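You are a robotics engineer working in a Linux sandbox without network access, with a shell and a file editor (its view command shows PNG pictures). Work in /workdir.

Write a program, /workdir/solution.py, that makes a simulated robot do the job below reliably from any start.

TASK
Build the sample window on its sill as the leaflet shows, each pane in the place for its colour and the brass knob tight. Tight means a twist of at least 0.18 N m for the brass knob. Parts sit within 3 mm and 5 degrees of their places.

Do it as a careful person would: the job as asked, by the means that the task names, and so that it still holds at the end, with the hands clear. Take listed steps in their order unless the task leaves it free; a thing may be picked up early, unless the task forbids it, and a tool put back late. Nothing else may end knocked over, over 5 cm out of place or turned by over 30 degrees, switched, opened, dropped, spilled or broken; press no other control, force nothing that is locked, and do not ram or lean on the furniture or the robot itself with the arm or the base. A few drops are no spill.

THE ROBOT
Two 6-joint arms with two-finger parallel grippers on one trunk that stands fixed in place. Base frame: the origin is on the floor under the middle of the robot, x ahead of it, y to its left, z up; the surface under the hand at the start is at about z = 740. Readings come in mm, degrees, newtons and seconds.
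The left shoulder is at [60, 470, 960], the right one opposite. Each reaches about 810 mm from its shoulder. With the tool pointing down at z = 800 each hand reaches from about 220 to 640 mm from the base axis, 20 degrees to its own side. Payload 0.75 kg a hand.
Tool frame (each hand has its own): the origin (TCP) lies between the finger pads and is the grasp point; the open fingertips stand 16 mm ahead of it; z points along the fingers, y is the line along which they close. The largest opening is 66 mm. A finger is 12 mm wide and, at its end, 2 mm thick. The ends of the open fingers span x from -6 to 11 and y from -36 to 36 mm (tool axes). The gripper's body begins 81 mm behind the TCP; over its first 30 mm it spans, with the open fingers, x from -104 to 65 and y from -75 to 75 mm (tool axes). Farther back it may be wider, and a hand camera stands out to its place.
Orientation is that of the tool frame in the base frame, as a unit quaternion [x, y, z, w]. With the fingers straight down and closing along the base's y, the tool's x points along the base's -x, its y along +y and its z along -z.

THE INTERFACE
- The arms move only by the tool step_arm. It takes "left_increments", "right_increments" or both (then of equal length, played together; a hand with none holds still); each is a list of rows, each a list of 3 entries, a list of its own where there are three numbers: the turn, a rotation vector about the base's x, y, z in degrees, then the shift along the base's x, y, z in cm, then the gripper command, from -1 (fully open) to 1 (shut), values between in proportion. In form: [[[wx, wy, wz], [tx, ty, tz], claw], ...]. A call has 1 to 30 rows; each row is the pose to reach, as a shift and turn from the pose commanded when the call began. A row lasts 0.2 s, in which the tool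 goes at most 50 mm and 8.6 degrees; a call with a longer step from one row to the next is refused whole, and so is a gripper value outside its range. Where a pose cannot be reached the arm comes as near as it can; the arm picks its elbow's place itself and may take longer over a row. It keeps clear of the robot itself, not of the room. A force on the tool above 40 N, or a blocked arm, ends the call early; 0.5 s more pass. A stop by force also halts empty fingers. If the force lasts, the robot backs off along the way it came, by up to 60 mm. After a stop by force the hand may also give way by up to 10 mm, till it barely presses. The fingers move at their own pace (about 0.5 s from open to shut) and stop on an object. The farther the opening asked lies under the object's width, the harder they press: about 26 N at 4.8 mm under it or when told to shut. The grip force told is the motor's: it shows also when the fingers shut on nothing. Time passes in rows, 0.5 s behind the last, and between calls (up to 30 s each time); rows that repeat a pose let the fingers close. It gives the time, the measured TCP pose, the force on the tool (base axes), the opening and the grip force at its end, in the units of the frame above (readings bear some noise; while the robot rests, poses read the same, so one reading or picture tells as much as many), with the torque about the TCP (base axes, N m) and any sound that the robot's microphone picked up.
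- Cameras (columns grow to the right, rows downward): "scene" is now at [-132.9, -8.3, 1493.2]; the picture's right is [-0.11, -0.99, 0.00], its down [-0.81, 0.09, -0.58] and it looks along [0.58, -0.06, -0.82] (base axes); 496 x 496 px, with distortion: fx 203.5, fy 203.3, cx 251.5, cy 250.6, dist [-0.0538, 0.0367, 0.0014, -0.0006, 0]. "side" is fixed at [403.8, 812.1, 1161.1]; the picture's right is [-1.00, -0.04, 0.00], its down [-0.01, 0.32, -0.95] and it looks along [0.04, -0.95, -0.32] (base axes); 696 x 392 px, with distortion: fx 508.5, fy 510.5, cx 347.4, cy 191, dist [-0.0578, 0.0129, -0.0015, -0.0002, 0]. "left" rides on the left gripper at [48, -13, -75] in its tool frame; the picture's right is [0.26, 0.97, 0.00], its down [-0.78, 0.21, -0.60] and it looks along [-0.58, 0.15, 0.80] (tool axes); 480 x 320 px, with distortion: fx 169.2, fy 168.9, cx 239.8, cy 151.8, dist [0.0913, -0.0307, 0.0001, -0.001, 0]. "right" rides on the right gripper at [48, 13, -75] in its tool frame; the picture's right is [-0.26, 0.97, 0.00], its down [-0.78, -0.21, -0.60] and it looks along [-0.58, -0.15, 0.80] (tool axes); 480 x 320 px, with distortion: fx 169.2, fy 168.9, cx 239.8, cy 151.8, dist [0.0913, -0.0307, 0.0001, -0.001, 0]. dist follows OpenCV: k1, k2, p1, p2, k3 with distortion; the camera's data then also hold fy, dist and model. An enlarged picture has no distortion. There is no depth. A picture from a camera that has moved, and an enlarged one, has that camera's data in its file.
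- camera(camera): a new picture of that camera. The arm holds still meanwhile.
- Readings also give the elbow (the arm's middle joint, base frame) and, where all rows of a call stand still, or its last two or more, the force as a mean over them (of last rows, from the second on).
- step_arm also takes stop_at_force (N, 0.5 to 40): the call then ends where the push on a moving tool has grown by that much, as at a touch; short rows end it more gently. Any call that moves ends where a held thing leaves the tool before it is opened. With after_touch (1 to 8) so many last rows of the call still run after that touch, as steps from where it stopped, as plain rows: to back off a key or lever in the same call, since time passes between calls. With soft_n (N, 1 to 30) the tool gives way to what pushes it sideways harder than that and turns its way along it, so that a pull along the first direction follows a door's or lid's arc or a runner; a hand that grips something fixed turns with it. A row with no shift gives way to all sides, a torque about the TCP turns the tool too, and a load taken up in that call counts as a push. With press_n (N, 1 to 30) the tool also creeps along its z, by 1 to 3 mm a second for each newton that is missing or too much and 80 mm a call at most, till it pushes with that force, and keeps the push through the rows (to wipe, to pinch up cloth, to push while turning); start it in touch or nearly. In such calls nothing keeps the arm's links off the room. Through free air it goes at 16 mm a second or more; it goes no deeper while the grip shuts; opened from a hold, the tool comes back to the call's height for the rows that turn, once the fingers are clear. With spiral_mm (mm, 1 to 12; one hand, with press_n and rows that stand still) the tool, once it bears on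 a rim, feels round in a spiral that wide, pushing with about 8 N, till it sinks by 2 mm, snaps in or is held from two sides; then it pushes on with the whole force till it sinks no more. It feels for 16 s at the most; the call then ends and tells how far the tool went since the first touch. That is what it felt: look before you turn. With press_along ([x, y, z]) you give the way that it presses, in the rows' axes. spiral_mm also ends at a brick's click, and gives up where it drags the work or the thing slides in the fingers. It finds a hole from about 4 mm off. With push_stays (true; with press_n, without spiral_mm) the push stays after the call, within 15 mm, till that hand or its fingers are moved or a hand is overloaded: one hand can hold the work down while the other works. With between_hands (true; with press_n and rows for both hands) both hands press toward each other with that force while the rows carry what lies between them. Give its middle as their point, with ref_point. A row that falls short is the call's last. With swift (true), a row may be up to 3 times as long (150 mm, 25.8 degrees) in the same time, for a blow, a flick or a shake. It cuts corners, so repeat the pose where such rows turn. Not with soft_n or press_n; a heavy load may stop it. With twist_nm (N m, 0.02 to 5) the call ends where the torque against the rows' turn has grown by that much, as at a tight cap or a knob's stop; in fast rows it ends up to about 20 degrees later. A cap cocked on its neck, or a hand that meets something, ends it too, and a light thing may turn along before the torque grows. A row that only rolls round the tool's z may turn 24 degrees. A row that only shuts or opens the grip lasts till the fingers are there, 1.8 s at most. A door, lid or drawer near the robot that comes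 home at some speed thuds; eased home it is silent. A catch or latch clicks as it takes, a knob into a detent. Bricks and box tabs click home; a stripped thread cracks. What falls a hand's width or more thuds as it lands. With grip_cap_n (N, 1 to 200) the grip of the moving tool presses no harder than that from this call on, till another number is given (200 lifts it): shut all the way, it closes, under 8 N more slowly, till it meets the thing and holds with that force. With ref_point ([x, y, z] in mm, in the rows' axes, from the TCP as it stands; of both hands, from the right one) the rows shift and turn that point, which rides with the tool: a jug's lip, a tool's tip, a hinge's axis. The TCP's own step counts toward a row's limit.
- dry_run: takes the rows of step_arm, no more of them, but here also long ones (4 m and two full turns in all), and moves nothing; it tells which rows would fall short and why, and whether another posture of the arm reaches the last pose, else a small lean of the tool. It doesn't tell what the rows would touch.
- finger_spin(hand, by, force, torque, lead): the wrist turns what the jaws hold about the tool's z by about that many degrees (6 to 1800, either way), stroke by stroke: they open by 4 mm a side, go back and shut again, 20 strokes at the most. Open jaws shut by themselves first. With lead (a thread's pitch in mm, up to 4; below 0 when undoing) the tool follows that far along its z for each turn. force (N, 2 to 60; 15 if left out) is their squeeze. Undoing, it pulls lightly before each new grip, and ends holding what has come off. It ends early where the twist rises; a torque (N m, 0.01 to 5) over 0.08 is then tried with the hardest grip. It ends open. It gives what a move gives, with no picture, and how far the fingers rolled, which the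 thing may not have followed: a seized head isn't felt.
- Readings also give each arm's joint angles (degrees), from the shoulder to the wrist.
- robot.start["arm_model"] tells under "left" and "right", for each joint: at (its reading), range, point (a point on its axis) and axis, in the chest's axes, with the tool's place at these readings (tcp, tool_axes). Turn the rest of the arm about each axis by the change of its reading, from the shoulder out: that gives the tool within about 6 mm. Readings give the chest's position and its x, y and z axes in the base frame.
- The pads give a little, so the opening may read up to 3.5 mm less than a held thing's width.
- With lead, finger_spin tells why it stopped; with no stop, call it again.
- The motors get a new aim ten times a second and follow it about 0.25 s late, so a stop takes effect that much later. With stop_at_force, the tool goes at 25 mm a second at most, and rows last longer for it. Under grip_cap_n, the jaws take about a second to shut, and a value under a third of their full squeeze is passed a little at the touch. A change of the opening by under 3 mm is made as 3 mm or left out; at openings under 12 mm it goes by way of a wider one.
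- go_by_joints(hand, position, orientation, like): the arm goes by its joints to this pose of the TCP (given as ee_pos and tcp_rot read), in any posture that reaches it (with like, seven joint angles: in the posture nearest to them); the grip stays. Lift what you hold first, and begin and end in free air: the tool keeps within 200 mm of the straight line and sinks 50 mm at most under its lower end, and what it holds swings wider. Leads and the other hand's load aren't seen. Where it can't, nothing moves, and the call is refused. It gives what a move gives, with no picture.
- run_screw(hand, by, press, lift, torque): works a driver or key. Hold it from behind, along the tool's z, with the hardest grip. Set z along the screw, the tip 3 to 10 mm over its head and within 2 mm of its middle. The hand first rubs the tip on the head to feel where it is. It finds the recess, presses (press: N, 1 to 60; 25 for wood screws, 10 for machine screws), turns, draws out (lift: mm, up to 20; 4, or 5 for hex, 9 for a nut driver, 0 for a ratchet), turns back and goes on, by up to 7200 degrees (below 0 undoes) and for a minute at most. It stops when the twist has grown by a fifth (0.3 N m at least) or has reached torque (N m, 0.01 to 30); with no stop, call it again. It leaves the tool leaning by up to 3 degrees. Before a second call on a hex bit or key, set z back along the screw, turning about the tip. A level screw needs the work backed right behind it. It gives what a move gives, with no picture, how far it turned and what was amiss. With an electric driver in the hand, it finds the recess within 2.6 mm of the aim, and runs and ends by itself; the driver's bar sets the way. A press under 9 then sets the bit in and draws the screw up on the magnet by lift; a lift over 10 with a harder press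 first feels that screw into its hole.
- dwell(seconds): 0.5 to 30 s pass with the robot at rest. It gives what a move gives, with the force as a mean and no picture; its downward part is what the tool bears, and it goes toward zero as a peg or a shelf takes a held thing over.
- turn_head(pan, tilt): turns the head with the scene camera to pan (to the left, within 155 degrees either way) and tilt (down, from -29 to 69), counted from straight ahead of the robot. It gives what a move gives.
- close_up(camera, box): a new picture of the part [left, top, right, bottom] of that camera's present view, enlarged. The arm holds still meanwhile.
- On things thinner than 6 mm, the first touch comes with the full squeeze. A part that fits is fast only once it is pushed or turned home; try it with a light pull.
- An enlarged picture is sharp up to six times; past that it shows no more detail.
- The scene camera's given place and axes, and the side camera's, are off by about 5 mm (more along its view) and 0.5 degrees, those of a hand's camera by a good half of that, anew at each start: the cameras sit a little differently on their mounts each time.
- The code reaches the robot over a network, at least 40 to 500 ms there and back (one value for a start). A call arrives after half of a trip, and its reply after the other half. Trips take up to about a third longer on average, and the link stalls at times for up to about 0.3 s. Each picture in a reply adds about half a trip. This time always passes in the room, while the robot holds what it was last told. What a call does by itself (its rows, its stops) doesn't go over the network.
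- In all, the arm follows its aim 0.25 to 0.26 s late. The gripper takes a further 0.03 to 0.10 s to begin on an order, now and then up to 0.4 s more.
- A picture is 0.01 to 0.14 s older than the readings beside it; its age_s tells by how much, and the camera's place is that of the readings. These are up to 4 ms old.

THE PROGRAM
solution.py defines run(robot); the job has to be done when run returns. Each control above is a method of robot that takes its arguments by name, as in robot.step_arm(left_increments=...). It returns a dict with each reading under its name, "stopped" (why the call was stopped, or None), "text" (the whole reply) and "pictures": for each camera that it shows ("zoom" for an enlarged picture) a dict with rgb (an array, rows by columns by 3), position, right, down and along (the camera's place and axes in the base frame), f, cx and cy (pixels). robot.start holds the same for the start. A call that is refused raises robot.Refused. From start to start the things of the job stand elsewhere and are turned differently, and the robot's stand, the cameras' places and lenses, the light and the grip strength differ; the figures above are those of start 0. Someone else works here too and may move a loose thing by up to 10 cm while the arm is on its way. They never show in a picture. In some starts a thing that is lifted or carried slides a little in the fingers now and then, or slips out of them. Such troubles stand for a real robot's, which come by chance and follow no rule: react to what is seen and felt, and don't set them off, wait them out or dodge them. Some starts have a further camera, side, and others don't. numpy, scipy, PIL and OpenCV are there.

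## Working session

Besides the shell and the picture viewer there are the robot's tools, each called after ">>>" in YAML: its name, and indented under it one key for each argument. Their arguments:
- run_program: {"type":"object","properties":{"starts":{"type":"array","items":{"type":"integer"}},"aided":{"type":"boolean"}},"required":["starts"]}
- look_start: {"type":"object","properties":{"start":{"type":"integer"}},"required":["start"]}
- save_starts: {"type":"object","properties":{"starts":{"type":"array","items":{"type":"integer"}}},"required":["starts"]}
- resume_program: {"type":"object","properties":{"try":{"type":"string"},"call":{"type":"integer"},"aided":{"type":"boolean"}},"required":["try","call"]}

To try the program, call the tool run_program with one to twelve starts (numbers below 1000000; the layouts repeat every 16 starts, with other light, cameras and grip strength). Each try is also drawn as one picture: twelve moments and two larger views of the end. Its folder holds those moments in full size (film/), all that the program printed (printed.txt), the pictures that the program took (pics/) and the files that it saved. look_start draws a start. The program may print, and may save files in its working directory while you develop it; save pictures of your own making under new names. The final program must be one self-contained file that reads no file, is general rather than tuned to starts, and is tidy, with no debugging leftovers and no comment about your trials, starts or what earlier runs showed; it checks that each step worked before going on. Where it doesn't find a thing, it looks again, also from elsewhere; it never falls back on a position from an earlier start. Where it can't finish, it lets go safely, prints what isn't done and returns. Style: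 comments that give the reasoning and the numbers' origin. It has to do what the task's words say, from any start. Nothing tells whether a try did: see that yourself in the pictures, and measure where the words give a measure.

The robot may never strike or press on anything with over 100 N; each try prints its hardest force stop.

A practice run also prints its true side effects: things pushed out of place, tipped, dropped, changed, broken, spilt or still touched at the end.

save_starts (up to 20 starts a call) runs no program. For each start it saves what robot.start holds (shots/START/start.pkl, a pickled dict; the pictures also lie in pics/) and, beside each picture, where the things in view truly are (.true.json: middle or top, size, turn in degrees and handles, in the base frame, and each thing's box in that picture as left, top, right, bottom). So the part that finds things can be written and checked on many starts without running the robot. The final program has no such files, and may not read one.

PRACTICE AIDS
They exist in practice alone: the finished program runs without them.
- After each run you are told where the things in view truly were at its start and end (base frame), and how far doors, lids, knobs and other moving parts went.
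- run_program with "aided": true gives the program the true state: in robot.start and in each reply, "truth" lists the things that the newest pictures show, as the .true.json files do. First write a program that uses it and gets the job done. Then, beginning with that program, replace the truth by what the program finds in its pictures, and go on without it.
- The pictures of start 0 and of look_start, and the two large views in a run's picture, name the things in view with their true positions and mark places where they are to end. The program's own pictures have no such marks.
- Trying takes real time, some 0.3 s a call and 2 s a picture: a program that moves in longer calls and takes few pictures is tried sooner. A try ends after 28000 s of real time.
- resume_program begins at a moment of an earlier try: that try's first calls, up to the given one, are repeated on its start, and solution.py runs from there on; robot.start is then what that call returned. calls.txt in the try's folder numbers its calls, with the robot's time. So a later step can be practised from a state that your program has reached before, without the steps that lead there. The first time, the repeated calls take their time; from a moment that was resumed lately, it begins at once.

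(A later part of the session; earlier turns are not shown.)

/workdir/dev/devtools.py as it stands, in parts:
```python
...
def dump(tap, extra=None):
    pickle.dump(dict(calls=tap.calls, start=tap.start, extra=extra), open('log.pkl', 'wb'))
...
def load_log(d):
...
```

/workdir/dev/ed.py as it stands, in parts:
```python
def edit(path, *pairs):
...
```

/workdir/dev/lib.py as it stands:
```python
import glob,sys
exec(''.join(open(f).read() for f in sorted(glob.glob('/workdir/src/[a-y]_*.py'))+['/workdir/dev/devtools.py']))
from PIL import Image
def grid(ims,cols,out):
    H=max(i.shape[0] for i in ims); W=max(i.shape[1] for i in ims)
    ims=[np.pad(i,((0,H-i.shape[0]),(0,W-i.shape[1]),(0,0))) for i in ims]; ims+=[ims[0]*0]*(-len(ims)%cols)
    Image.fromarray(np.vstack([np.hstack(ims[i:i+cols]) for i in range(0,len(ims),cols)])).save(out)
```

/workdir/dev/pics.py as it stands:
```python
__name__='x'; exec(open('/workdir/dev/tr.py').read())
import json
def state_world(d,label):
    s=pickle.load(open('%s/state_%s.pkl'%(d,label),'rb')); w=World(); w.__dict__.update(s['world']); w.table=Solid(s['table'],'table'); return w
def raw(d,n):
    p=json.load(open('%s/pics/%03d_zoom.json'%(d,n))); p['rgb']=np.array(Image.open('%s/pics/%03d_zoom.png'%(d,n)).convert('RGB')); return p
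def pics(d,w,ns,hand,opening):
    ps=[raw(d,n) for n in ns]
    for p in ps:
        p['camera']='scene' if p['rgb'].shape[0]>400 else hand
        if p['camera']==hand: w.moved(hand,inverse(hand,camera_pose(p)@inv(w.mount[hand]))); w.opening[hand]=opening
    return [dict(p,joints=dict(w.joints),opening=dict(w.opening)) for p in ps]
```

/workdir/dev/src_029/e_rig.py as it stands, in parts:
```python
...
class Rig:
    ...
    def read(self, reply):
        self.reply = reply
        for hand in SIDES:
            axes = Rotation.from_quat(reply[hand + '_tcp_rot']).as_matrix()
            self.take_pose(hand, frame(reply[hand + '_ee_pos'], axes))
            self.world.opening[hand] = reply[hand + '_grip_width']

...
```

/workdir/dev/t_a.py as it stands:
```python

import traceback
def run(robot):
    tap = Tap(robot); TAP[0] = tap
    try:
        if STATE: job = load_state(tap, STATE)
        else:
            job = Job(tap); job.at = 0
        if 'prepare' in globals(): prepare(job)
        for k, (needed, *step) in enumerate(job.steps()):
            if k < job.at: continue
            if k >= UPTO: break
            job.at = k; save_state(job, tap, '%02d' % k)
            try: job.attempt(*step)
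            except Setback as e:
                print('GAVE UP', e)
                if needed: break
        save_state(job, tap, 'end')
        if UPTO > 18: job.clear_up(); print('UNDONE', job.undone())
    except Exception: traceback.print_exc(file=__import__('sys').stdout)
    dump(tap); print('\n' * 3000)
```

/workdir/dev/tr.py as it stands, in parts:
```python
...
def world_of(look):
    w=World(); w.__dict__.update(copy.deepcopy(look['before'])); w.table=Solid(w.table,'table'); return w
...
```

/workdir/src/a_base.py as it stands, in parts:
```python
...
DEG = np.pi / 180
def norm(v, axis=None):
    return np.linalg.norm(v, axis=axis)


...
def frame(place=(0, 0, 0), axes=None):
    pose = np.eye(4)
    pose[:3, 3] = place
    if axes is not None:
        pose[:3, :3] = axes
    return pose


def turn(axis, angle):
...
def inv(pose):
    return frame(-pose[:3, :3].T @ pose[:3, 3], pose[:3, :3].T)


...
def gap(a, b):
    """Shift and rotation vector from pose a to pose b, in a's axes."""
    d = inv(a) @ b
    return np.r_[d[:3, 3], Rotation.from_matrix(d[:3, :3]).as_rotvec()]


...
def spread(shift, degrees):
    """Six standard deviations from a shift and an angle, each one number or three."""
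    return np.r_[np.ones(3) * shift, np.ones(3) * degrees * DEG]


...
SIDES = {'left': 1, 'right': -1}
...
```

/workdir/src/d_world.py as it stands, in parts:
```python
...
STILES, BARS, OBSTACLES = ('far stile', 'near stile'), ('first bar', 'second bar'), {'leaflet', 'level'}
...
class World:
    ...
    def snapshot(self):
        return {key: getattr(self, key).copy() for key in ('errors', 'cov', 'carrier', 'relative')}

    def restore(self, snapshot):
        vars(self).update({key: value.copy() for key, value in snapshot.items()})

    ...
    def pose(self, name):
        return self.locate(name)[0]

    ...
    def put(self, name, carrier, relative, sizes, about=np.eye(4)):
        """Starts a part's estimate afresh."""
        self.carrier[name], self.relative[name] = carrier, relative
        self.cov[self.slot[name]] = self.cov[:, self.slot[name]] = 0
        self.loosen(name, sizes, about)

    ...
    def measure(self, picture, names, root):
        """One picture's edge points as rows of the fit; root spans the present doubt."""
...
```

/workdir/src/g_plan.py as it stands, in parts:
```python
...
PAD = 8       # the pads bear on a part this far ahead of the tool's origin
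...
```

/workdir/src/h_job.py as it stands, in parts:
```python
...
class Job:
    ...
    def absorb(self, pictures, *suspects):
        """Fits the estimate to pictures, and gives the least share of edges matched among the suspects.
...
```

```bash
cd /workdir && sed -n 1,290p src/h_job.py
```

```text
# ---------------------------------------------------------------- the job

LOOSE = ('rail', *BARS, 'knob')
TIGHT = .18     # N m, from the task
SLIPPING = .13  # a knob that runs freely reads up to 0.1 N m, pads that slip on it 0.2 or more
# Hand poses from which its camera sees what the deck or the window hides from the head; between
# them they turn each joint far enough to measure its zero.
LOOKOUTS = {hand: [pointing((x, y * side, 1010), heading * DEG * side, tilt * DEG) @ turn('z', roll * DEG * side)
                   for x, y, heading, tilt, roll in ((450, 330, -50, 10, 0), (270, 250, -90, 0, 0), (330, 330, 15, 0, 0),
                                                     (500, 150, -60, 15, 90), (500, 50, 15, 60, -150))]
            for hand, side in SIDES.items()}
SLID = spread((8, 8, .2), (.2, .2, 6))  # how far a thing on the table may be off after a touch


class Job:
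    """Takes the leaflet's steps, looking before and after each."""

    def __init__(self, robot):
        self.robot, self.rig = robot, Rig(robot)
        self.world = self.rig.world
        self.planner, self.finder = Planner(self.world), Finder(self.world)
        self.seats, self.origins = {}, {}  # of the parts put in, and of the blocks that were drawn near
        self.hunches = {}                  # per part: (carrier, pose on it) where it may be if it gets lost
        self.tight = False

    # ------------------------------------------------------------ getting about and looking

    def go(self, hand, pose):
        corners = self.planner.path(hand, pose)
        if corners is None:
            raise Setback(f'the {hand} arm has no free way')
        self.rig.travel(hand, corners)

    def park(self, hand):
        if norm(gap(self.world.pose(hand), PARKED[hand])[:3]) > 40:
            self.go(hand, PARKED[hand])

    def withdraw(self, hand):
        """Draws an empty hand back, or a held part up out of its guides, as far as the reach allows."""
        world, pose, name = self.world, self.world.pose(hand), self.world.held(hand)
        ways = [backed(pose, distance) for distance in range(BACK, 0, -5)]
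        if name:
            boxes, room = part_boxes(name).at(world.pose(name)), self.planner.room()
            free = next((h for h in range(0, 200, 5) if boxes.at(frame((0, 0, h))).clearance(room) > 2), 0)
            ways = [raised(pose, height) for height in range(max(BACK, free + 10), 0, -5)]
        way = next((way for way in ways if joint_room(world.readings_for(hand, way)) > 0), None)
        if way is not None:
            self.rig.slide(hand, way, 4 if name else 6)

    def tiles(self):
        """Three close-ups of the head that together show the table."""
        return self.rig.shots(*[('scene', [(x, y + dy, z) for x, z in ((200, TABLE), (740, TABLE), (680, 950))
                                           for dy in (-220, 220)]) for y in (380, 0, -380)])

    def wake(self):
        """Lifts both arms, parks them out of the head's view, and finds the table and all on it."""
        rig, world = self.rig, self.world
        for hand in SIDES:
            low = 1090 - world.pose(hand)[2, 3]
            rig.play(hand, [rig.aim[hand] - np.eye(6)[1] * np.clip(low / 400, 0, 20 * DEG)])
        for hand in SIDES:
            rig.jump(hand, PARKED[hand])
        rig.read(self.robot.turn_head(pan=0, tilt=48))
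        world.scene_camera = camera_pose(self.robot.camera(camera='scene')['pictures']['scene'])
        pictures = self.tiles() + [rig.shoot('scene')]
        self.finder.table(pictures)
        self.finder.find(sorted(OBSTACLES), pictures)
        self.finder.find(('sill', *LOADS, *LOOSE), pictures[:3])
        for hand in SIDES:
            looks = [rig.shots((hand,)), *self.lookouts(hand)]
            self.finder.lock_on(hand, looks)
            for pictures in looks:
                self.finder.find(self.missing(), pictures)
        if self.missing():
            raise Setback(f'the {self.missing()[0]} is not to be found')

    def missing(self):
        return [name for name in PARTS if name not in self.world.carrier and name not in OBSTACLES]

    def lookouts(self, hand):
        """Takes a hand from lookout to lookout, and gives the pictures of each."""
        self.park(OTHER[hand])
        for pose in LOOKOUTS[hand]:
            if self.planner.path(hand, pose):
                self.go(hand, pose)
                yield self.rig.shots((hand,), (hand, (450, 0, TABLE), 150))

    def survey(self):
        """Checks the places of all that stands on the table, and looks for missing parts, also with the hands."""
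        near = self.rig.shots(*[(hand,) for hand in SIDES])
        for hand in SIDES:
            self.park(hand)
        pictures = self.tiles()
        for name in self.world.load_of(None):
            if name not in OBSTACLES:
                self.finder.stayed(name, pictures)
        for name in self.missing():
            self.retrace(name, near)
        self.finder.recover(self.missing(), pictures + near)
        for hand in SIDES:
            looks = self.lookouts(hand)
            while self.missing() and not self.world.held(hand) and (more := next(looks, None)):
                self.world.absorb(more)
                self.finder.recover(self.missing(), pictures + more)

    def retrace(self, name, pictures):
        """Looks whether a lost part is in the slot that it came from, or in the seat that it was going to."""
        world, hunches = self.world, self.hunches.pop(name, [])
        views = [('scene', apply(world.pose(carrier) @ pose, corners_of(name)), 20) for carrier, pose in hunches]
        pictures = pictures + self.rig.shots(*views)
        count, share = self.finder.reconsider(name, pictures, [(*hunch, spread((7, .7, 4), (1, 7, 1))) for hunch in hunches])
        if count > 20 and share > .45:
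            world.absorb(pictures)
        elif hunches:
            world.forget(name)

    def absorb(self, pictures, *suspects):
        """Fits the estimate to pictures, and gives the least share of edges matched among the suspects.

        Each is (name, slack[, axes of the slack]); if it matches poorly, it is tried as shifted by that.
        """
        world = self.world
        before = world.snapshot()
        seen = world.absorb(pictures)
        for name, *slack in suspects:
            count, share = seen.get(name, (0, 0))
            if count and share < .7:
                after = world.snapshot()
                world.restore(before)
                world.loosen(name, *slack)
                loose, again = world.snapshot(), world.absorb(pictures)
                points, better = again.get(name, (0, 0))
                if better > share + .12 and points > count / 2:
                    print('   SHIFTED', name, '%.2f %.2f' % (share, better), gap(after['relative'][name], world.relative[name]) / spread(1, 1))
                    before, seen = loose, again
                else:
                    world.restore(after)
        return min(seen.get(name, (0, 0))[1] for name, *_ in suspects)

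    def watch(self, hand, name, points=None):
        """Pictures of a part by the head and a hand; close on some points if they are given."""
        whole = apply(self.world.pose(name), corners_of(name))
        return self.rig.shots(('scene', whole, 30), (hand,), (hand, whole if points is None else points, 20))

    def follow(self, hand, pictures, slip, *others):
        """Refits the pose of a held part, which may have slid and turned between the pads.

        After a lift or a carry (slip of 1 or more) it is also tried well lower, and a stile the other way round.
        """
        world, name = self.world, self.world.held(hand)
        held, slack = world.relative[name], spread((5, .3, 5), (.5, 7, .5))
        pads = inv(held) @ frame((0, 0, PAD))
        world.loosen(name, spread(slip, slip), pads)
        if slip >= 1:
            down = -world.pose(hand)[2, :3] * (1, 0, 1)
            poses = [frame(depth * down) @ held for depth in (5, 15, 25, 35)] + [held @ turn('z', np.pi)] * (name in STILES)
            self.finder.reconsider(name, pictures, [(hand, pose, slack, inv(pose) @ frame((0, 0, PAD))) for pose in poses])
        return self.absorb(pictures, (name, slack, inv(world.relative[name]) @ frame((0, 0, PAD))), *others)

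    # ------------------------------------------------------------ taking, passing and laying down

    def clasp(self, hand, name, grip):
        """Comes to a part, makes sure that it is still there, and shuts the fingers on it."""
        rig, world = self.rig, self.world
        self.put_away(hand)
        rig.grip(hand, grip.width + 2 * LEEWAY, 3)
        self.planner.tried.append((hand, world.pose(name) @ grip.pose))
        self.go(hand, backed(world.pose(name) @ grip.pose, BACK))
        # (distance, tolerance) after each look; it lines up before it comes nearer.
        for stages in ((BACK, 3), (22, 3)), ((0, 1.5),):
            pictures = self.watch(hand, name, apply(world.pose(name) @ grip.pose, [(0, y, PAD) for y in pm(grip.width)]))
            carrier = world.carrier[name]
            if carrier in SIDES:
                there = self.follow(carrier, pictures, .2) > SEEN
            elif carrier:
                there = self.absorb(pictures, (carrier, SLID), (name, spread((4, 1, .3), 1))) > SEEN
            else:
                there = self.finder.stayed(name, pictures)
            if not there:
                if carrier not in (None, *SIDES) and len(self.planner.tried) > 2:
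                    self.hunches[name] = [(carrier, world.relative[name])]
                    world.forget(name)
                raise Setback(f'the {name} is not where it was')
            for back, tolerance in stages:
                rig.reach(hand, backed(world.pose(name) @ grip.pose, back), [(0, 0, PAD)], tolerance)
        rig.grip(hand, 0, 6)
        print('   width', world.opening[hand], rig.reply[hand + '_gripper_force'], 'off', gap(world.pose(name) @ grip.pose, world.pose(hand)) / spread(1, 1))

    def take(self, hand, name, grip):
        """Clasps a part. The pads centre and square it; along them it keeps the place that it had."""
        world, giver = self.world, self.world.carrier[name]
        self.clasp(hand, name, grip)
        if abs(world.opening[hand] - grip.like.width + 1) > 3:
            raise Setback(f'the {name} is not between the fingers')
        if giver not in SIDES:
            self.hunches[name] = [(giver, world.relative[name])] if giver else []
        off = gap(grip.pose, inv(world.pose(name)) @ world.pose(hand)) * (1, 0, 1, 0, 1, 0)
        tool = grip.like.pose @ nudge(off)
        slack = spread((1.2, .3, 1.2), (.3, 1.8, .3)) if grip.width == grip.like.width else spread((4, .6, 2.5), 3)
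        world.put(name, hand, inv(tool), slack, tool @ frame((0, 0, PAD)))
        if giver in SIDES:
            self.release(giver)
            self.park(giver)
        else:
            self.withdraw(hand)
        self.follow(hand, self.watch(hand, name), 1)
        if giver not in SIDES and norm(gap(tool, inv(world.relative[name]))[:3]) > 6:
            self.withdraw(hand)  # it has slid, and may still be in its slot

    def release(self, hand):
        self.rig.grip(hand, self.world.opening[hand] + 2 * LET_GO + 1, 4)
        self.withdraw(hand)

    def hand_over(self, giver, name, pose, grip):
        self.go(giver, pose @ inv(self.world.relative[name]))
        self.follow(giver, self.watch(giver, name), 1)
        self.take(OTHER[giver], name, grip)

    def lay_down(self, hand, name, pose):
        rig, world = self.rig, self.world
        self.go(hand, raised(pose, BACK) @ inv(world.relative[name]))
        for height, tolerance, slip in ((12, 4, 1), (2, 2, .5)):
            self.follow(hand, self.watch(hand, name), slip)
            rig.reach(hand, raised(pose, height) @ inv(world.relative[name]), [world.relative[name][:3, 3]], tolerance, 4)
        rig.slide(hand, raised(pose, -1.5) @ inv(world.relative[name]), 1.5, False)
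        off = gap(pose, world.pose(name))
        print('   laid', off / spread(1, 1))
        self.finder.stand(name, pose @ nudge(off * (1, 1, 0, 0, 0, 1)))
        self.release(hand)
        self.absorb(self.watch(hand, name), (name, SLID))

    def put_away(self, hand):
        """Lays what a hand holds on a free spot."""
        name = self.world.held(hand)
        if name is None:
            return
        pose = self.planner.rest(hand)
        if pose is None:
            raise Setback(f'there is no spot to lay the {name} on')
        self.park(OTHER[hand])
        self.lay_down(hand, name, pose)

    def draw_near(self, block):
        """Pulls a block nearer if a part in it is out of reach. False if there was nothing to do."""
        world, plan = self.world, self.planner.pull(block)
        if plan:
            name, hand, grip, shift = plan
            print('pull', block, shift)
            self.origins.setdefault(block, world.pose(block))
            self.park(OTHER[hand])
            self.clasp(hand, name, grip)
            self.shove(hand, block, shift)
            self.release(hand)
            self.absorb(self.watch(hand, block), (block, SLID))
            print('   pulled', gap(self.origins[block], world.pose(block)) / spread(1, 1))
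        return bool(plan)

    def shove(self, hand, block, shift):
        """Slides a block over the table; the soft arm lags, so a second stroke makes up for that."""
        world = self.world
        start = world.pose(hand)
        self.rig.slide(hand, frame(shift) @ start, 2.5, False)
        lag = (shift - (world.pose(hand) - start)[:3, 3]) * (1, 1, 0)
        self.rig.slide(hand, frame(shift + lag * min(1, 10 / norm(lag))) @ start, 2.5, False, frame(shift) @ start)
        world.relative[block] = frame((world.pose(hand) - start)[:3, 3] * (1, 1, 0)) @ world.relative[block]
        world.loosen(block, spread((4, 4, 0), (0, 0, 4)))

    def push_back(self, block):
        """Returns a block to within 25 mm of where it stood."""
        rig, world = self.rig, self.world
        for _ in range(3):
            shift = (self.origins[block] - world.pose(block))[:3, 3] * (1, 1, 0)
            plan = self.planner.push(block, shift) if norm(shift) > 25 else None
            print('push', shift, plan is not None)
            if plan is None:
                return
            hand, tool = plan[0], inv(world.pose(block)) @ plan[1]
            self.park(OTHER[hand])
            rig.grip(hand, FULL_OPENING, 3)
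            ahead = frame(-NEAR * unit(shift))
            self.go(hand, backed(ahead @ world.pose(block) @ tool, BACK))
            self.absorb(self.watch(hand, block), (block, SLID))
            rig.reach(hand, ahead @ world.pose(block) @ tool, [(0, 0, TIP)], 3)
            rig.slide(hand, world.pose(block) @ tool, 2.5, False)
            self.shove(hand, block, shift)
            rig.slide(hand, backed(frame(-5 * unit(shift)) @ world.pose(hand), BACK), 4)
            self.absorb(self.watch(hand, block), (block, SLID))
```

```bash
cd /workdir && sed -n 290,560p src/h_job.py; cat src/z_run.py; cat dev/devtools.py
```

```text
    # ------------------------------------------------------------ building

    def seat(self, hand, name, seat):
        """Lines a held part up over its guides, sinks it as far as the hand can follow, and lets go."""
        rig, world = self.rig, self.world

        def tool(height):
            return raised(world.pose('sill') @ seat.relative, height) @ inv(world.relative[name])

        def off():
            """The leading points against the mouths of their guides, in the sill's axes."""
            return (apply(inv(world.pose('sill')) @ world.pose(name), seat.leading)
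                    - apply(raised(seat.relative, seat.entry), seat.leading))

        def look(slip=.2):
            mouths = apply(raised(world.pose('sill') @ seat.relative, seat.entry), seat.leading)
            share = self.follow(hand, rig.shots(('scene', apply(world.pose('sill'), corners_of('sill'))), ('scene', mouths, 50),
                                                (hand,), (hand, mouths, 25)), slip, ('sill', SLID / 2))
            print('      seen %.2f' % share, off().ravel(), 'tilt', gap(world.pose('sill') @ seat.relative, world.pose(name))[3:] / DEG,
                  'hand', gap(inv(held), inv(world.relative[name])) / spread(1, 1), rig.reply[hand + '_contact_force'])
            if share < SEEN:
                raise Setback(f'the {name} or the sill is not where it should be')

        def sink(height, step):
            """Lowers the part in its guides; where it catches, lifts it a little and lines it up anew."""
            for _ in range(6):
                rig.slide(hand, tool(height), step, False)
                look(.5)
                reached = off()[:, 2].max() + seat.entry
                if reached < height + 4.5:  # the soft arm alone stops up to 3.5 mm short
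                    return
                print('   CAUGHT', reached)
                for _ in range(2):
                    rig.slide(hand, tool(reached + 4), 3, False)
                    look(.5)
            raise Setback(f'the {name} sticks in its guides')

        held = world.relative[name]
        self.go(hand, seat.hover @ inv(held))
        look(1.5)
        if norm(gap(held, world.relative[name])[3:]) > 20 * DEG:
            raise Setback(f'the {name} lies otherwise in the fingers')
        self.seats[name] = seat
        self.hunches.setdefault(name, []).append(('sill', seat.relative))
        fall = self.planner.fall(hand, name, seat)
        self.planner.tried.append((hand, tool(0)))
        rig.slide(hand, tool(seat.entry + NEAR))
        print('   q', world.joints[hand] / DEG, 'fall', fall)
        trim, swoops = np.zeros(6), 0
        for attempt in range(6):
            for k in range(10):
                height = 6 if swoops < 2 else 1.5
                swoops += 1
                trim += rig.swoop(hand, tool(seat.entry + height), trim, apply(world.relative[name], seat.leading)) / min(swoops, 6)
                print('     swoop', off().ravel())
                if height > 2:
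                    look()
                elif (np.abs(off()[:, :2]) < seat.play * (1 + k / 8)).all() and off()[:, 2].max() < 2.8:
                    break
            rig.dip(hand, off()[:, 2].mean() + seat.bite + 1)
            look(.5)
            if off()[:, 2].max() > -seat.bite:
                rig.dip(hand, 3)
                look(.5)
            if off()[:, 2].max() < -seat.bite:
                break
            print('   MISSED')
            rig.slide(hand, tool(seat.entry + 12), 4)
            look(1)
        else:
            raise Setback(f'the {name} does not go in')
        for height in seat.stops:
            if height > fall + 4:
                sink(height, 1.5)
        sink(fall - 1, 3)
        print('   let go at', off()[:, 2] + seat.entry)
        world.put(name, 'sill', seat.relative, spread((.7, .7, 2), .7))
        self.release(hand)
        self.absorb(self.watch(hand, name), (name, spread((1, 1, 5 + fall / 2), (1, 5, 1))))
        print('   left', gap(seat.relative, world.relative[name]) / spread(1, 1))
        if not self.home(name):
            raise Setback(f'the {name} has not gone home')

    def home(self, name):
        """Whether a part is in its seat within the task's 3 mm and 5 degrees."""
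        if name not in self.seats or self.world.carrier.get(name) != 'sill':
            return False
        off = gap(self.seats[name].relative, self.world.relative[name])
        return norm(off[:3]) < 3 and norm(off[3:]) < 5 * DEG

    def fit(self, names, x, z):
        """Takes the handiest of these like parts to its place in the window."""
        world = self.world
        if any(self.home(n) and self.seats[n].relative[0, 3] == x for n in names):
            return
        names = [n for n in names if not self.home(n) and n in world.carrier]
        if not names:
            raise Setback('the part is not to be found')
        for _ in range(8):
            names = [n for n in names if world.carrier[n] in SIDES] or names
            routes = {n: r for n in names if (r := self.planner.route(n, seats_for(world.pose('sill'), n, x, z)))}
            if not routes:
                if not any(self.loosen_up(n) for n in names):
                    raise Setback(f'the {names[0]} is out of reach')
                continue
            name = min(routes, key=lambda n: routes[n][0])
            _, hand, grip, (act, *how) = routes[name]
            print(name, desc(hand, grip, world.pose(name)), act, 'cost %.1f' % routes[name][0])
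            self.park(OTHER[hand])
            if world.carrier[name] != hand:
                self.take(hand, name, grip)
            if act == 'seat':
                return self.seat(hand, name, how[0])
            (self.hand_over if act == 'pass' else self.lay_down)(hand, name, *how)
        raise Setback(f'the {names[0]} finds no grip that serves')

    def loosen_up(self, name):
        """Does something that may bring a part within reach. False if nothing is left to try."""
        carrier = self.world.carrier[name]
        if carrier in LOADS and self.draw_near(carrier):
            return True
        self.planner.dare += 2
        return self.planner.dare <= 4

    def fetch(self, name):
        """Brings a loose part to the front if the built window would cut it off."""
        world = self.world
        if name not in world.carrier:
            raise Setback(f'the {name} is not to be found')
        while not self.planner.starts(name, self.planner.room(name)) and self.loosen_up(name):
            pass
        seats = [s for names, x, z in STEPS if name in names for s in seats_for(world.pose('sill'), name, x, z)]
        route = self.planner.fetch(name, seats)
        if route:
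            _, hand, grip, (_, pose) = route
            print('fetch', name, desc(hand, grip, world.pose(name)), pose[:2, 3])
            self.park(OTHER[hand])
            if world.carrier[name] != hand:
                self.take(hand, name, grip)
            self.lay_down(hand, name, pose)

    def tighten(self):
        """Screws the knob down in strokes, till the pads slip on it with more than the task's twist.

        They slip at about 0.01 N m per newton of grip. The twist is read after each leg of a stroke,
        against that of strokes with open fingers; a long slip would roll the pads off the knob.
        """
        rig, world = self.rig, self.world

        def stud(height):
            return apply(world.pose('mullion'), (0, 0, RAIL_TOP + height))

        def height():
            return world.pose('knob')[2, 3] - stud(0)[2]

        def tool(heading, sink=0):
            return frame(stud(max(height(), 0) - sink)) @ turn('z', heading) @ grip.pose

        def arc(start, end, rows, sink=0):
            return [world.readings_for(hand, tool(h, sink)) for h in np.linspace(start, end, rows + 1)[1:]]

        def stroke(sink, idle):
            """Turns leg by leg till the twist is SLIPPING over idle, and swings back open. Gives the excess of each leg."""
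            aims, twists = rig.leads(hand, arc(first, last, 8 * legs, sink))[0], []
            for leg in range(legs):
                if not rig.play(hand, aims[8 * leg:8 * leg + 8]):
                    raise Setback('the hand was stopped at the knob')
                twists.append(rig.twist(hand, stud(0)) - idle[leg])
                if twists[-1] > SLIPPING and rig.claw[hand] == 1:
                    break
            rig.grip(hand, grip.width + 12, 3)
            rig.glide(hand, arc(first - len(twists) * span, first, 4 * len(twists)))
            return twists

        plan = self.planner.strokes(stud(0))
        if plan is None:
            raise Setback('the knob is out of reach on its stud')
        hand, grip, first, last = plan
        legs = round((first - last) / (24 * DEG))
        span = (first - last) / legs
        print('strokes', desc(hand, grip, np.eye(4)), (first - last) / DEG)
        self.park(OTHER[hand])
        rig.grip(hand, grip.width + 2 * LEEWAY, 3)
        self.go(hand, backed(tool(first), BACK))
        if self.absorb(self.watch(hand, 'knob'), ('sill', SLID / 2), ('knob', spread(2, 1))) < SEEN:
            raise Setback('the knob is not on its stud')
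        for back in BACK, 22, 0:
            rig.reach(hand, backed(tool(first), back), [(0, 0, PAD)], 3)
        idle, turns, slips = np.mean([stroke(0, np.zeros(legs)) for _ in range(3)], 0), 0, []
        print('   idle', idle)
        # Each slip takes the knob a little farther, and eight readings are good to 0.02 N m.
        while len(slips) < 8 and turns < 2 * THREAD:
            self.absorb(rig.shots(('scene', stud(0), 160), (hand, stud(height() + 12), 30)), ('sill', SLID / 4))
            rig.reach(hand, tool(first), [(0, 0, PAD)], 1.2)
            rig.grip(hand, 0, 4)
            if abs(world.opening[hand] - grip.width + 1) > 3:
                raise Setback('the knob is not between the fingers')
            force = rig.reply[hand + '_gripper_force']
            twists = stroke(1.5 if turns < 1 else .3, idle)  # the thread catches under a light push
            slips = slips + twists if twists[0] > SLIPPING else []
            turned = (len(twists) - (twists[-1] > SLIPPING)) * span / (2 * np.pi)
            turns += turned
            print('   stroke turns %.2f height %.1f grip %.0f' % (turns, height(), force), np.array(twists))
            world.relative['knob'] = raised(world.relative['knob'], -np.clip(turned, 0, max(height(), 0)))
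            world.loosen('knob', spread((.2, .2, .4), .2))
            world.loosen('mullion', spread(.05, .1))
        self.withdraw(hand)
        world.absorb(self.watch(hand, 'knob'))
        print('   knob height', height(), 'twist', np.mean(slips or [0]))
        if len(slips) < 8 or np.mean(slips) < TIGHT or height() > 2:
            raise Setback('the knob is not surely tight')
        self.seats['knob'].relative = raised(self.seats['knob'].relative, -THREAD)
        self.tight = True

    # ------------------------------------------------------------ the whole

    def back_off(self):
        """After a setback: frees empty fingers, and draws both hands away from what they were at."""
        for hand in sorted(SIDES, key=lambda hand: bool(self.world.held(hand))):
            if not self.world.held(hand) and self.rig.claw[hand] == 1:
                self.rig.grip(hand, self.world.opening[hand] + 2 * LEEWAY)
            if norm(gap(self.world.pose(hand), PARKED[hand])[:3]) > 40:
                self.withdraw(hand)

    def attempt(self, step, *arguments):
        """Takes a step; after each setback, looks at all again and takes it anew."""
        for tries in range(8):
            try:
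                if tries:
                    self.back_off()
                    self.survey()
                step(*arguments)
                self.planner.dare, self.planner.tried = 0, []
                return
            except (Setback, self.robot.Refused) as setback:
                print('SETBACK', setback)
                reason = setback
        raise Setback(reason)

    def steps(self):
        """(needed, step, its arguments); the job goes on after a step that only makes it easier."""
        yield True, self.wake
        for name in LOOSE:
            yield False, self.fetch, name
        for block in LOADS:
            yield False, self.draw_near, block
        for step in STEPS:
            yield True, self.fit, *step
        yield True, self.tighten

    def clear_up(self):
        """Lays down what is still held, puts the blocks back and takes the hands away."""
        steps = [(self.put_away, hand) for hand in SIDES] + [(self.push_back, block) for block in self.origins]
        for step in [(self.back_off,)] * (not self.tight) + steps + [(self.park, hand) for hand in SIDES]:
            with contextlib.suppress(Setback):
                self.attempt(*step)

    def undone(self):
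        """Takes a last look at the window, and lists what is not as it should be."""
        world, names = self.world, sorted({name for names, _, _ in STEPS for name in names})
        seen = {}
        if 'sill' in world.carrier:
            for name in world.load_of('sill'):
                world.loosen(name, spread(.7, .7))
            views = [('scene', apply(world.pose('sill'), [(x, 0, 0), (x, 0, RAIL_TOP + 25)]), 20) for x in (-85, 0, 85)]
            seen = world.absorb(self.rig.shots(*views))
        faults = [f'the {n} is not in its place' for n in names if not self.home(n) or seen.get(n, (0, 0))[1] < SEEN]
        return faults + ['the knob is not tight'] * (not self.tight)


def run(robot):
    job = Job(robot)
    for needed, *step in job.steps():
        try:
            job.attempt(*step)
        except Setback as setback:
            if needed:
                print(f'Stopped, because {setback}.')
                break
    job.clear_up()
    faults = job.undone()
    print(f'Not done: {"; ".join(faults)}.' if faults else 'The window is built and the knob is tight.')
# ---- development only
import pickle, copy, time, os
np.set_printoptions(precision=2, suppress=True, linewidth=200)
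class Tap:
    def __init__(s, robot):
        s._r = robot; s.start = robot.start; s.Refused = robot.Refused; s.calls = []; s.n = 0
    def __getattr__(s, k):
        f = getattr(s._r, k)
        def call(**a):
            r = f(**a); s.n += 1
            s.calls.append((k, a, {x: v for x, v in r.items() if x != 'pictures'}))
            extra = [x for x in r.get('text', '').split('\n') if x and not x.startswith(('left_', 'right_', 'clock', 'chest', 'head pan', 'left joints allow', 'right joints allow', 'stops so far'))] if k not in ('close_up', 'camera') else []
            if extra or r.get('stopped'): print('   #%d' % s.n, k, r.get('stopped'), extra)
            return r
        return call
LOOKS = []
def overlay(world, p, scale=1):
    cam = world.camera(p['camera'], p['joints'])[0]; sc = world.scene(p)
    im = cv2.resize(p['rgb'], None, fx=scale, fy=scale, interpolation=cv2.INTER_CUBIC).copy()
    e = visible_edges(p, cam, sc, set(world.carrier) | set(SIDES))
    for u in e['pixel']: cv2.circle(im, tuple(np.round(((u + .5) * scale - .5) * 8).astype(int).tolist()), 6, (255, 0, 0), -1, cv2.LINE_AA, 3)
    return im
_absorb = World.absorb
TAP = [None]
def absorb(self, pictures, names=None):
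    before = copy.deepcopy({k: v.corners if k == 'table' else v for k, v in self.__dict__.items()}); t = time.process_time()
    out = _absorb(self, pictures, names)
    t = time.process_time() - t
    if TAP[0] is not None:
        n = len(LOOKS); LOOKS.append(0)
        with open('looks.pkl', 'ab') as f: pickle.dump(dict(before=before, pictures=[dict(p, rgb=cv2.imencode('.png', p['rgb'], [16, 1])[1]) if not p.get('_seen') else p['_seen'] for p in pictures], names=names, call=TAP[0].n, out=out), f)
        for k, p in enumerate(pictures): p.setdefault('_seen', (n, k))
        print('  look %d (#%d) %.1fs' % (n, TAP[0].n, t), ' '.join(p['camera'][0] for p in pictures), ', '.join('%s %d %.2f' % (k, *v) for k, v in sorted(out.items())))
        ims = [overlay(self, p) for p in pictures[:4]]; H = max(i.shape[0] for i in ims)
        cv2.imwrite('look%03d.jpg' % n, np.hstack([np.pad(i, ((0, H - i.shape[0]), (0, 4), (0, 0))) for i in ims])[..., ::-1], [1, 88])
    return out
World.absorb = absorb
def dump(tap, extra=None):
    pickle.dump(dict(calls=tap.calls, start=tap.start, extra=extra), open('log.pkl', 'wb'))
def at(x, y, z, yaw): return frame((x, y, z)) @ turn('z', yaw * DEG)
def from_truth(world, things):
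    kind = {'window mullion': ('mullion', 768), 'frosted pane': ('frosted', 781), 'bronze pane': ('bronze', 781), 'tinted pane': ('blue', 781), 'solar pane': ('green', 781), 'head rail': ('rail', 749), 'brass knob': ('knob', 740), 'post block': ('post block', 768), 'window sill': ('sill', 770), 'pane block': ('pane block', 760)}
    stiles = ['near stile', 'far stile']; bars = ['first bar', 'second bar']
    for t in sorted(things, key=lambda t: t['centre'][0]):
        if t['name'] == 'window stile': n, z = stiles.pop(0), 768
        elif t['name'] == 'glazing bar': n, z = bars.pop(0), 748
        elif t['name'] in kind: n, z = kind[t['name']]
        else: continue
        world.put(n, None, at(*t['centre'][:2], z, t['yaw']), spread((3, 3, .5), (.2, .2, 2)))
def desc(hand,g,pose):
    T=pose@g.pose; c=apply(g.pose,(0,0,PAD))
    return '%s w%d at(%d,%d) tilt %d az %d cam%s'%(hand[0].upper(),g.width,round(c[0]),round(c[2]),round(np.degrees(np.arccos(np.clip(-T[2,2],-1,1)))),round(np.degrees(np.arctan2(T[1,2],T[0,2]))),'up' if T[2,0]>.05 else 'dn' if T[2,0]<-.05 else '')
def which_layout(truth):
    c={t['name']:t['centre'] for t in truth}
    return min(LAY,key=lambda k:sum(norm(np.array(c[n][:2])-LAY[k][i][:2]) for i,n in enumerate(('window sill','post block','pane block')) if n in c))
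def save_state(job, tap, label):
    d = dict(table=job.world.table.corners, seated={k: vars(v) for k, v in job.seats.items()}, world={k: v for k, v in job.world.__dict__.items() if k != 'table'}, rig={k: v for k, v in job.rig.__dict__.items() if k not in ('robot', 'world', 'reply')},
             job={k: v for k, v in job.__dict__.items() if k not in ('robot', 'rig', 'world', 'planner', 'finder', 'seats')}, call=tap.n)
    d['rig']['lenses'] = {c: dict(p, rgb=np.broadcast_to(np.uint8(0), p['rgb'].shape).shape) for c, p in d['rig']['lenses'].items()}
    dump(tap); pickle.dump(d, open('state_%s.pkl' % label.replace(' ', '_'), 'wb')); print('== %s (call %d, %.0f s)' % (label, tap.n, job.rig.reply['clock']))
def load_state(tap, blob):
    import base64, zlib
    d = pickle.loads(zlib.decompress(base64.b64decode(blob))); job = Job.__new__(Job); rig = Rig.__new__(Rig); w = World(); w.__dict__.update(d['world'])
    rig.__dict__.update(d['rig']); rig.lenses = {c: dict(p, rgb=np.zeros(p['rgb'], np.uint8)) for c, p in rig.lenses.items()}
    rig.robot, rig.world = tap, w; job.__dict__.update(d['job']); job.robot, job.rig, job.world, job.planner = tap, rig, w, Planner(w); job.finder = Finder(w); w.table = Solid(d['table'], 'table'); job.seats = {k: Seat.__new__(Seat) for k in d['seated']}; [vars(job.seats[k]).update(v) for k, v in d['seated'].items()]; tap.n = d['call']
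    rig.read(tap.dwell(seconds=.5)); return job

def load_log(d):
    L = pickle.load(open(d + '/log.pkl', 'rb'))
    if 'looks' not in L:
        L['looks'] = looks = []
        with open(d + '/looks.pkl', 'rb') as f:
            while f.peek(1):
                k = pickle.load(f); k['pictures'] = [looks[p[0]]['pictures'][p[1]] if isinstance(p, tuple) else dict(p, rgb=cv2.imdecode(p['rgb'], 1)) for p in k['pictures']]; looks.append(k)
    return L
```

```bash
cd /workdir && cat /tmp/t5.py; cat dev/ed.py dev/v.sh dev/tr.py; ls /tmp/*.py /tmp/*.txt /tmp/*.log 2>/dev/null
```

```text
exec(open('/workdir/dev/pics.py').read())
import io,contextlib
rng=np.random.default_rng(0); rows=[]
for st in 36,38,40:
    L=load_log('runs/027_start%d'%st); count={}; last=None
    for i,l in enumerate(L['looks'][:-1]):
        for hand in SIDES:
            w=world_of(l); name=w.held(hand)
            if not name or l['call']==last or not any(p['camera']==hand for p in l['pictures']): continue
            count[name,hand]=count.get((name,hand),0)+1; last=l['call']
            if count[name,hand]>2: continue
            out=[]
            for d in 0,rng.uniform(6,30),'flip':
                if d=='flip' and name not in STILES: continue
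                w=world_of(l); true=w.relative[name]; down=-w.pose(hand)[2,:3]*(1,0,1)
                w.relative[name]=true@turn('z',np.pi) if d=='flip' else frame(-d*down)@true
                J=Job.__new__(Job); J.world=w; J.finder=Finder(w); buf=io.StringIO()
                with contextlib.redirect_stdout(buf): sh=J.follow(hand,l['pictures'],1)
                g=gap(inv(true),inv(w.relative[name])); bad=norm(g[:3])>3.5 or norm(g[3:])>4*DEG
                out.append('%s:%s'%(d if d=='flip' else '%.0f'%d,'BAD %.0fmm %.0fdeg '%(norm(g[:3]),norm(g[3:])/DEG)+buf.getvalue().split('\n')[0][14:] if bad else 'ok'))
                if name in STILES and d==0: out.append(' '.join(np.array(buf.getvalue().split('\n')[0].split('stile ')[1].split(') '))[[0,5]]))
            print(st,i,name,' | '.join(out),flush=True)
def edit(path, *pairs):
    path='/workdir/src/'+path if '/' not in path else path
    s=open(path).read()
    for a,b in pairs:
        if isinstance(a,tuple):
            i=s.index(a[0]); j=s.index(a[1],i) if a[1] else len(s); s=s[:i]+b+s[j:]
        else:
            assert s.count(a)==1,(path,a,s.count(a)); s=s.replace(a,b)
    open(path,'w').write(s)
#!/bin/bash
# usage: v.sh DIR [from-step] [to-step] [all]
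f=$1/printed.txt
awk -v a="${2:-0}" -v b="${3:-99}" '/^== /{s=($2=="end")?98:$2+0} (s>=a&&s<=b)' $f | grep -v '^$' | grep -v "None \['stops so far[^,]*, the hardest at [0-9]* N'\]" | if [ -z "$4" ]; then grep -v '^  look\|swoop\|seen\|search\|groove\|  q \[\|  width\|let go at'; else cat; fi | cut -c1-${W:-200}
exec(open('/workdir/dev/lib.py').read())
TN={'window mullion':['mullion'],'window stile':list(STILES),'frosted pane':['frosted'],'bronze pane':['bronze'],'tinted pane':['blue'],'solar pane':['green'],'glazing bar':list(BARS),'head rail':['rail'],'brass knob':['knob'],'window sill':['sill'],'post block':['post block'],'pane block':['pane block']}
def world_of(look):
    w=World(); w.__dict__.update(copy.deepcopy(look['before'])); w.table=Solid(w.table,'table'); return w
def centre(w,n):
    c=np.vstack([s.corners for s in SHAPES[PARTS[n]]]); return apply(w.pose(n),(c.min(0)+c.max(0))/2)
def truth_at(L,call):
    out={}
    for k,a,r in L['calls'][max(0,call-4):call]:
        got={}
        for t in r.get('truth',[]): got.setdefault(t['name'],[]).append(t)
        out.update(got)
    return out
def errors(L,i):
    w=world_of(L['looks'][i+1]); call=L['looks'][i]['call']; out={}
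    for name,ts in truth_at(L,call).items():
        for t in ts:
            ns=[n for n in TN.get(name,[]) if n in w.carrier]
            if ns:
                n=min(ns,key=lambda n:norm(centre(w,n)-t['centre'])); out[n]=centre(w,n)-t['centre']
    return out
if __name__=='__main__':
    L=load_log(sys.argv[1])
    for i in range(int(sys.argv[2]),int(sys.argv[3])+1): print(i,L['looks'][i]['call'],' '.join('%s %s'%(n,np.round(e,1)) for n,e in errors(L,i).items() if len(sys.argv)<5 or any(a in n for a in sys.argv[4:])))
/tmp/a.py
/tmp/b15.py
/tmp/b2.py
/tmp/deck.py
/tmp/e1.py
/tmp/e2.py
/tmp/e3.py
/tmp/fa.txt
/tmp/fb.txt
/tmp/fv.py
/tmp/k7.py
/tmp/k8.py
/tmp/l1.txt
/tmp/l2.txt
/tmp/o0.txt
/tmp/o30.txt
/tmp/p.py
/tmp/p1.txt
/tmp/p2.txt
/tmp/pa.txt
/tmp/pb.txt
/tmp/plan.txt
/tmp/q.py
/tmp/sol_prev.py
/tmp/state.py
/tmp/t.py
/tmp/t1.py
/tmp/t2.py
/tmp/t3.py
/tmp/t4.py
/tmp/t5.py
/tmp/t5.txt
/tmp/tiles.py
/tmp/tone.py
/tmp/v.py
/tmp/v1.py
/tmp/x.py
/tmp/z.py
```

```bash
cd /workdir && cut -c1-330 /tmp/t5.txt | head -90
```

```text
36 24 knob 0:ok | 21:ok
36 26 knob 0:ok | 12:ok
36 36 mullion 0:ok | 7:BAD 7mm 1deg mullion 2.0(420 0.44) 1.6(398 0.43) 1.6(405 0.43) -0.6(344 0.32) -0.7(326 0.31)
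36 38 mullion 0:BAD 4mm 1deg mullion 8.7(479 0.71) 7.5(438 0.71) 7.1(383 0.71) 4.3(409 0.56) 4.3(436 0.56) | 6:BAD 4mm 1deg mullion 5.7(479 0.59) 7.5(443 0.71) 6.3(484 0.64) 4.8(435 0.58) 4.2(417 0.55)
36 113 near stile 0:ok | 6.7(264 0.73 4.8(301 0.62) | 26:ok | flip:ok
36 114 near stile 0:ok | 10.8(382 0.85 9.1(296 0.88) | 28:ok | flip:BAD 2mm 180deg near stile 10.0(296 0.88) 9.0(295 0.88) 9.0(295 0.87) 5.0(313 0.63) 3.9(322 0.57) 9.9(383 0.85)
36 125 far stile 0:ok | 8.8(784 0.63 1.6(1826 0.39) | 21:BAD 11mm 1deg far stile 7.5(731 0.60) 4.6(770 0.52) 3.5(767 0.48) 8.1(811 0.64) 8.3(832 0.64) 0.9(1482 0.37) | flip:BAD 3mm 5deg far stile 1.4(1779 0.38) 1.3(1910 0.38) -2.1(940 0.28) -1.6(449 0.27) -0.7(448 0.32) 1.9(777 0.42)
36 127 far stile 0:ok | 10.2(683 0.70 1.6(1767 0.39) | 24:BAD 23mm 2deg far stile 9.4(688 0.67) 7.1(640 0.63) 8.4(686 0.67) 9.4(685 0.71) 9.3(689 0.71) 0.6(1361 0.37) | flip:ok
38 24 knob 0:ok | 19:ok
38 26 knob 0:ok | 28:BAD 4mm 8deg knob -0.2(83 0.33) 0.8(83 0.44) 1.1(76 0.47) 2.5(116 0.58) 2.8(113 0.62)
38 34 mullion 0:ok | 26:ok
38 35 mullion 0:ok | 6:ok
38 44 near stile 0:ok | 9.1(239 0.88 4.4(373 0.58) | 27:ok | flip:ok
38 45 near stile 0:ok | 6.2(348 0.65 5.1(362 0.62) | 7:ok | flip:BAD 1mm 180deg near stile 5.6(359 0.62) 5.0(353 0.62) 5.2(361 0.62) 1.9(379 0.45) 1.8(375 0.44) 5.5(348 0.64)
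38 56 far stile 0:ok | 9.7(277 0.88 6.9(239 0.80) | 24:ok | flip:ok
38 57 far stile 0:ok | 8.2(190 0.89 5.5(241 0.70) | 10:ok | flip:ok
38 66 bronze 0:ok | 27:ok
38 67 bronze 0:ok | 19:ok
38 94 frosted 0:ok | 13:ok
38 96 frosted 0:ok | 16:ok
38 102 frosted 0:ok | 7:ok
38 104 frosted 0:ok | 9:ok
38 120 second bar 0:ok | 22:ok
38 121 second bar 0:ok | 22:ok
38 132 first bar 0:ok | 21:ok
38 133 first bar 0:ok | 15:ok
38 142 green 0:ok | 30:ok
38 144 green 0:ok | 30:ok
38 159 blue 0:ok | 22:ok
38 161 blue 0:ok | 22:ok
38 167 blue 0:ok | 23:ok
38 169 blue 0:ok | 15:ok
38 187 rail 0:ok | 9:ok
38 188 rail 0:ok | 23:ok
40 24 knob 0:ok | 19:ok
40 26 knob 0:ok | 13:BAD 3mm 8deg knob 0.3(134 0.37) 1.2(133 0.45) 1.3(128 0.46) 0.7(121 0.41) -2.5(130 0.13)
40 39 mullion 0:ok | 18:ok
40 41 mullion 0:ok | 27:ok
40 44 mullion 0:ok | 28:ok
40 45 mullion 0:ok | 15:BAD 14mm 1deg mullion 10.7(540 0.77) 9.1(404 0.80) 9.3(415 0.81) 4.3(129 0.73) -0.4(216 0.32)
40 63 far stile 0:BAD 7mm 180deg far stile 5.1(263 0.64) 3.0(256 0.54) 0.5(270 0.38) 1.4(258 0.44) 1.8(258 0.46) 5.3(242 0.69) | 5.1(263 0.64 5.3(242 0.69) | 20:ok | flip:BAD 7mm 180deg far stile 5.8(241 0.69) 3.7(231 0.59) 1.0(239 0.41) 2.0(226 0.49) 1.6(224 0.46) 4.6(264 0.64)
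40 65 far stile 0:ok | 9.5(299 0.85 8.6(298 0.85) | 14:ok | flip:BAD 7mm 180deg far stile 9.5(298 0.85) 8.7(290 0.86) 8.8(294 0.86) 4.2(275 0.60) 4.0(264 0.60) 8.6(297 0.85)
40 89 near stile 0:ok | 12.6(1069 0.70 5.6(562 0.59) | 20:BAD 19mm 1deg near stile 16.5(2222 0.67) 16.0(2447 0.67) 11.4(1062 0.70) 11.5(1075 0.70) 7.1(461 0.68) 6.5(1003 0.56) | flip:ok
40 91 near stile 0:ok | 12.1(1027 0.69 6.7(485 0.65) | 14:BAD 14mm 1deg near stile 17.3(2274 0.68) 11.1(1051 0.69) 11.0(1026 0.69) 6.9(442 0.68) 5.2(463 0.59) 7.1(903 0.59) | flip:ok
40 95 near stile 0:ok | 9.2(236 0.89 7.1(228 0.82) | 15:ok | flip:ok
40 96 near stile 0:ok | 11.6(446 0.85 8.6(394 0.78) | 27:ok | flip:ok
40 108 bronze 0:ok | 11:ok
40 110 bronze 0:ok | 21:ok
40 123 frosted 0:ok | 8:ok
40 125 frosted 0:ok | 26:ok
40 143 second bar 0:ok | 25:ok
40 144 second bar 0:ok | 12:ok
40 147 second bar 0:ok | 27:ok
40 148 second bar 0:ok | 7:ok
40 167 first bar 0:ok | 14:ok
40 168 first bar 0:ok | 10:ok
40 179 green 0:ok | 17:ok
40 181 green 0:ok | 25:ok
40 196 blue 0:ok | 12:BAD 4mm 1deg blue 3.9(183 0.61) 3.4(174 0.61) 2.2(168 0.52) 2.1(168 0.52) 2.4(177 0.53)
40 198 blue 0:ok | 7:ok
40 203 blue 0:ok | 16:ok
40 213 blue 0:ok | 11:ok
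```

```bash
cd /workdir && cat dev/pics.py dev/lib.py && python3 - <<'P'
exec(open('dev/ed.py').read())
edit('h_job.py',("it is also tried well lower, and a stile the other way round.","it is also tried well lower."),
("for depth in (5, 15, 25, 35)] + [held @ turn('z', np.pi)] * (name in STILES)","for depth in (5, 15, 25, 35)]"))
P
cat > /tmp/t6.py <<'P'
exec(open('/workdir/dev/pics.py').read())
import io,contextlib
rng=np.random.default_rng(0); rows=[]
def stats(w,pictures,name):
    root=np.linalg.cholesky(w.cov)
    rs=[r for r in (w.measure(p,set(w.carrier)-OBSTACLES|set(SIDES),root) for p in pictures) if r]
    slopes, offsets, weights, share, noise, owners = (np.concatenate(c) for c in zip(*rs))
    like=(weights*np.exp(-.5*(offsets/noise[:,None])**2)).sum(1)
    return dict(like=like.astype('f4'),share=share.astype('f4'),own=owners==name)
for st in 36,38,40,41:
    L=load_log('runs/027_start%d'%st); count={}; last=None
    for i,l in enumerate(L['looks'][:-1]):
        for hand in SIDES:
            w=world_of(l); name=w.held(hand)
            if not name or l['call']==last or not any(p['camera']==hand for p in l['pictures']): continue
            count[name,hand]=count.get((name,hand),0)+1; last=l['call']
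            if count[name,hand]>3: continue
            w=world_of(L['looks'][i+1]) if world_of(L['looks'][i+1]).carrier.get(name)==hand else w
            true=w.relative[name]
            for d in 0,rng.uniform(6,30):
                w=world_of(l); down=-w.pose(hand)[2,:3]*(1,0,1)
                held=w.relative[name]=frame(-d*down)@w.relative[name]
                slack=spread((5, .3, 5), (.5, 7, .5)); before=w.snapshot(); res=[]
                for depth in None,5,15,25,35:
                    if depth: pose=frame(depth*down)@held; w.put(name,hand,pose,slack,inv(pose)@frame((0,0,PAD)))
                    out=w.absorb(l['pictures']).get(name,(0,0)); g=gap(inv(true),inv(w.relative[name]))
                    res.append(dict(out=out,err=(norm(g[:3]),norm(g[3:])/DEG),**stats(w,l['pictures'],name))); w.restore(before)
                rows.append((st,i,name,d,res))
    pickle.dump(rows,open('/tmp/t6.pkl','wb')); del L
print('done')
P
nohup python3 /tmp/t6.py > /tmp/t6.txt 2>&1 &
sleep 20; cat /tmp/t6.txt; dev/mk.sh dev/t_a.py 99
```

```text
__name__='x'; exec(open('/workdir/dev/tr.py').read())
import json
def state_world(d,label):
    s=pickle.load(open('%s/state_%s.pkl'%(d,label),'rb')); w=World(); w.__dict__.update(s['world']); w.table=Solid(s['table'],'table'); return w
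def raw(d,n):
    p=json.load(open('%s/pics/%03d_zoom.json'%(d,n))); p['rgb']=np.array(Image.open('%s/pics/%03d_zoom.png'%(d,n)).convert('RGB')); return p
def pics(d,w,ns,hand,opening):
    ps=[raw(d,n) for n in ns]
    for p in ps:
        p['camera']='scene' if p['rgb'].shape[0]>400 else hand
        if p['camera']==hand: w.moved(hand,inverse(hand,camera_pose(p)@inv(w.mount[hand]))); w.opening[hand]=opening
    return [dict(p,joints=dict(w.joints),opening=dict(w.opening)) for p in ps]
import glob,sys
exec(''.join(open(f).read() for f in sorted(glob.glob('/workdir/src/[a-y]_*.py'))+['/workdir/dev/devtools.py']))
from PIL import Image
def grid(ims,cols,out):
    H=max(i.shape[0] for i in ims); W=max(i.shape[1] for i in ims)
    ims=[np.pad(i,((0,H-i.shape[0]),(0,W-i.shape[1]),(0,0))) for i in ims]; ims+=[ims[0]*0]*(-len(ims)%cols)
    Image.fromarray(np.vstack([np.hstack(ims[i:i+cols]) for i in range(0,len(ims),cols)])).save(out)
2395 solution.py
```

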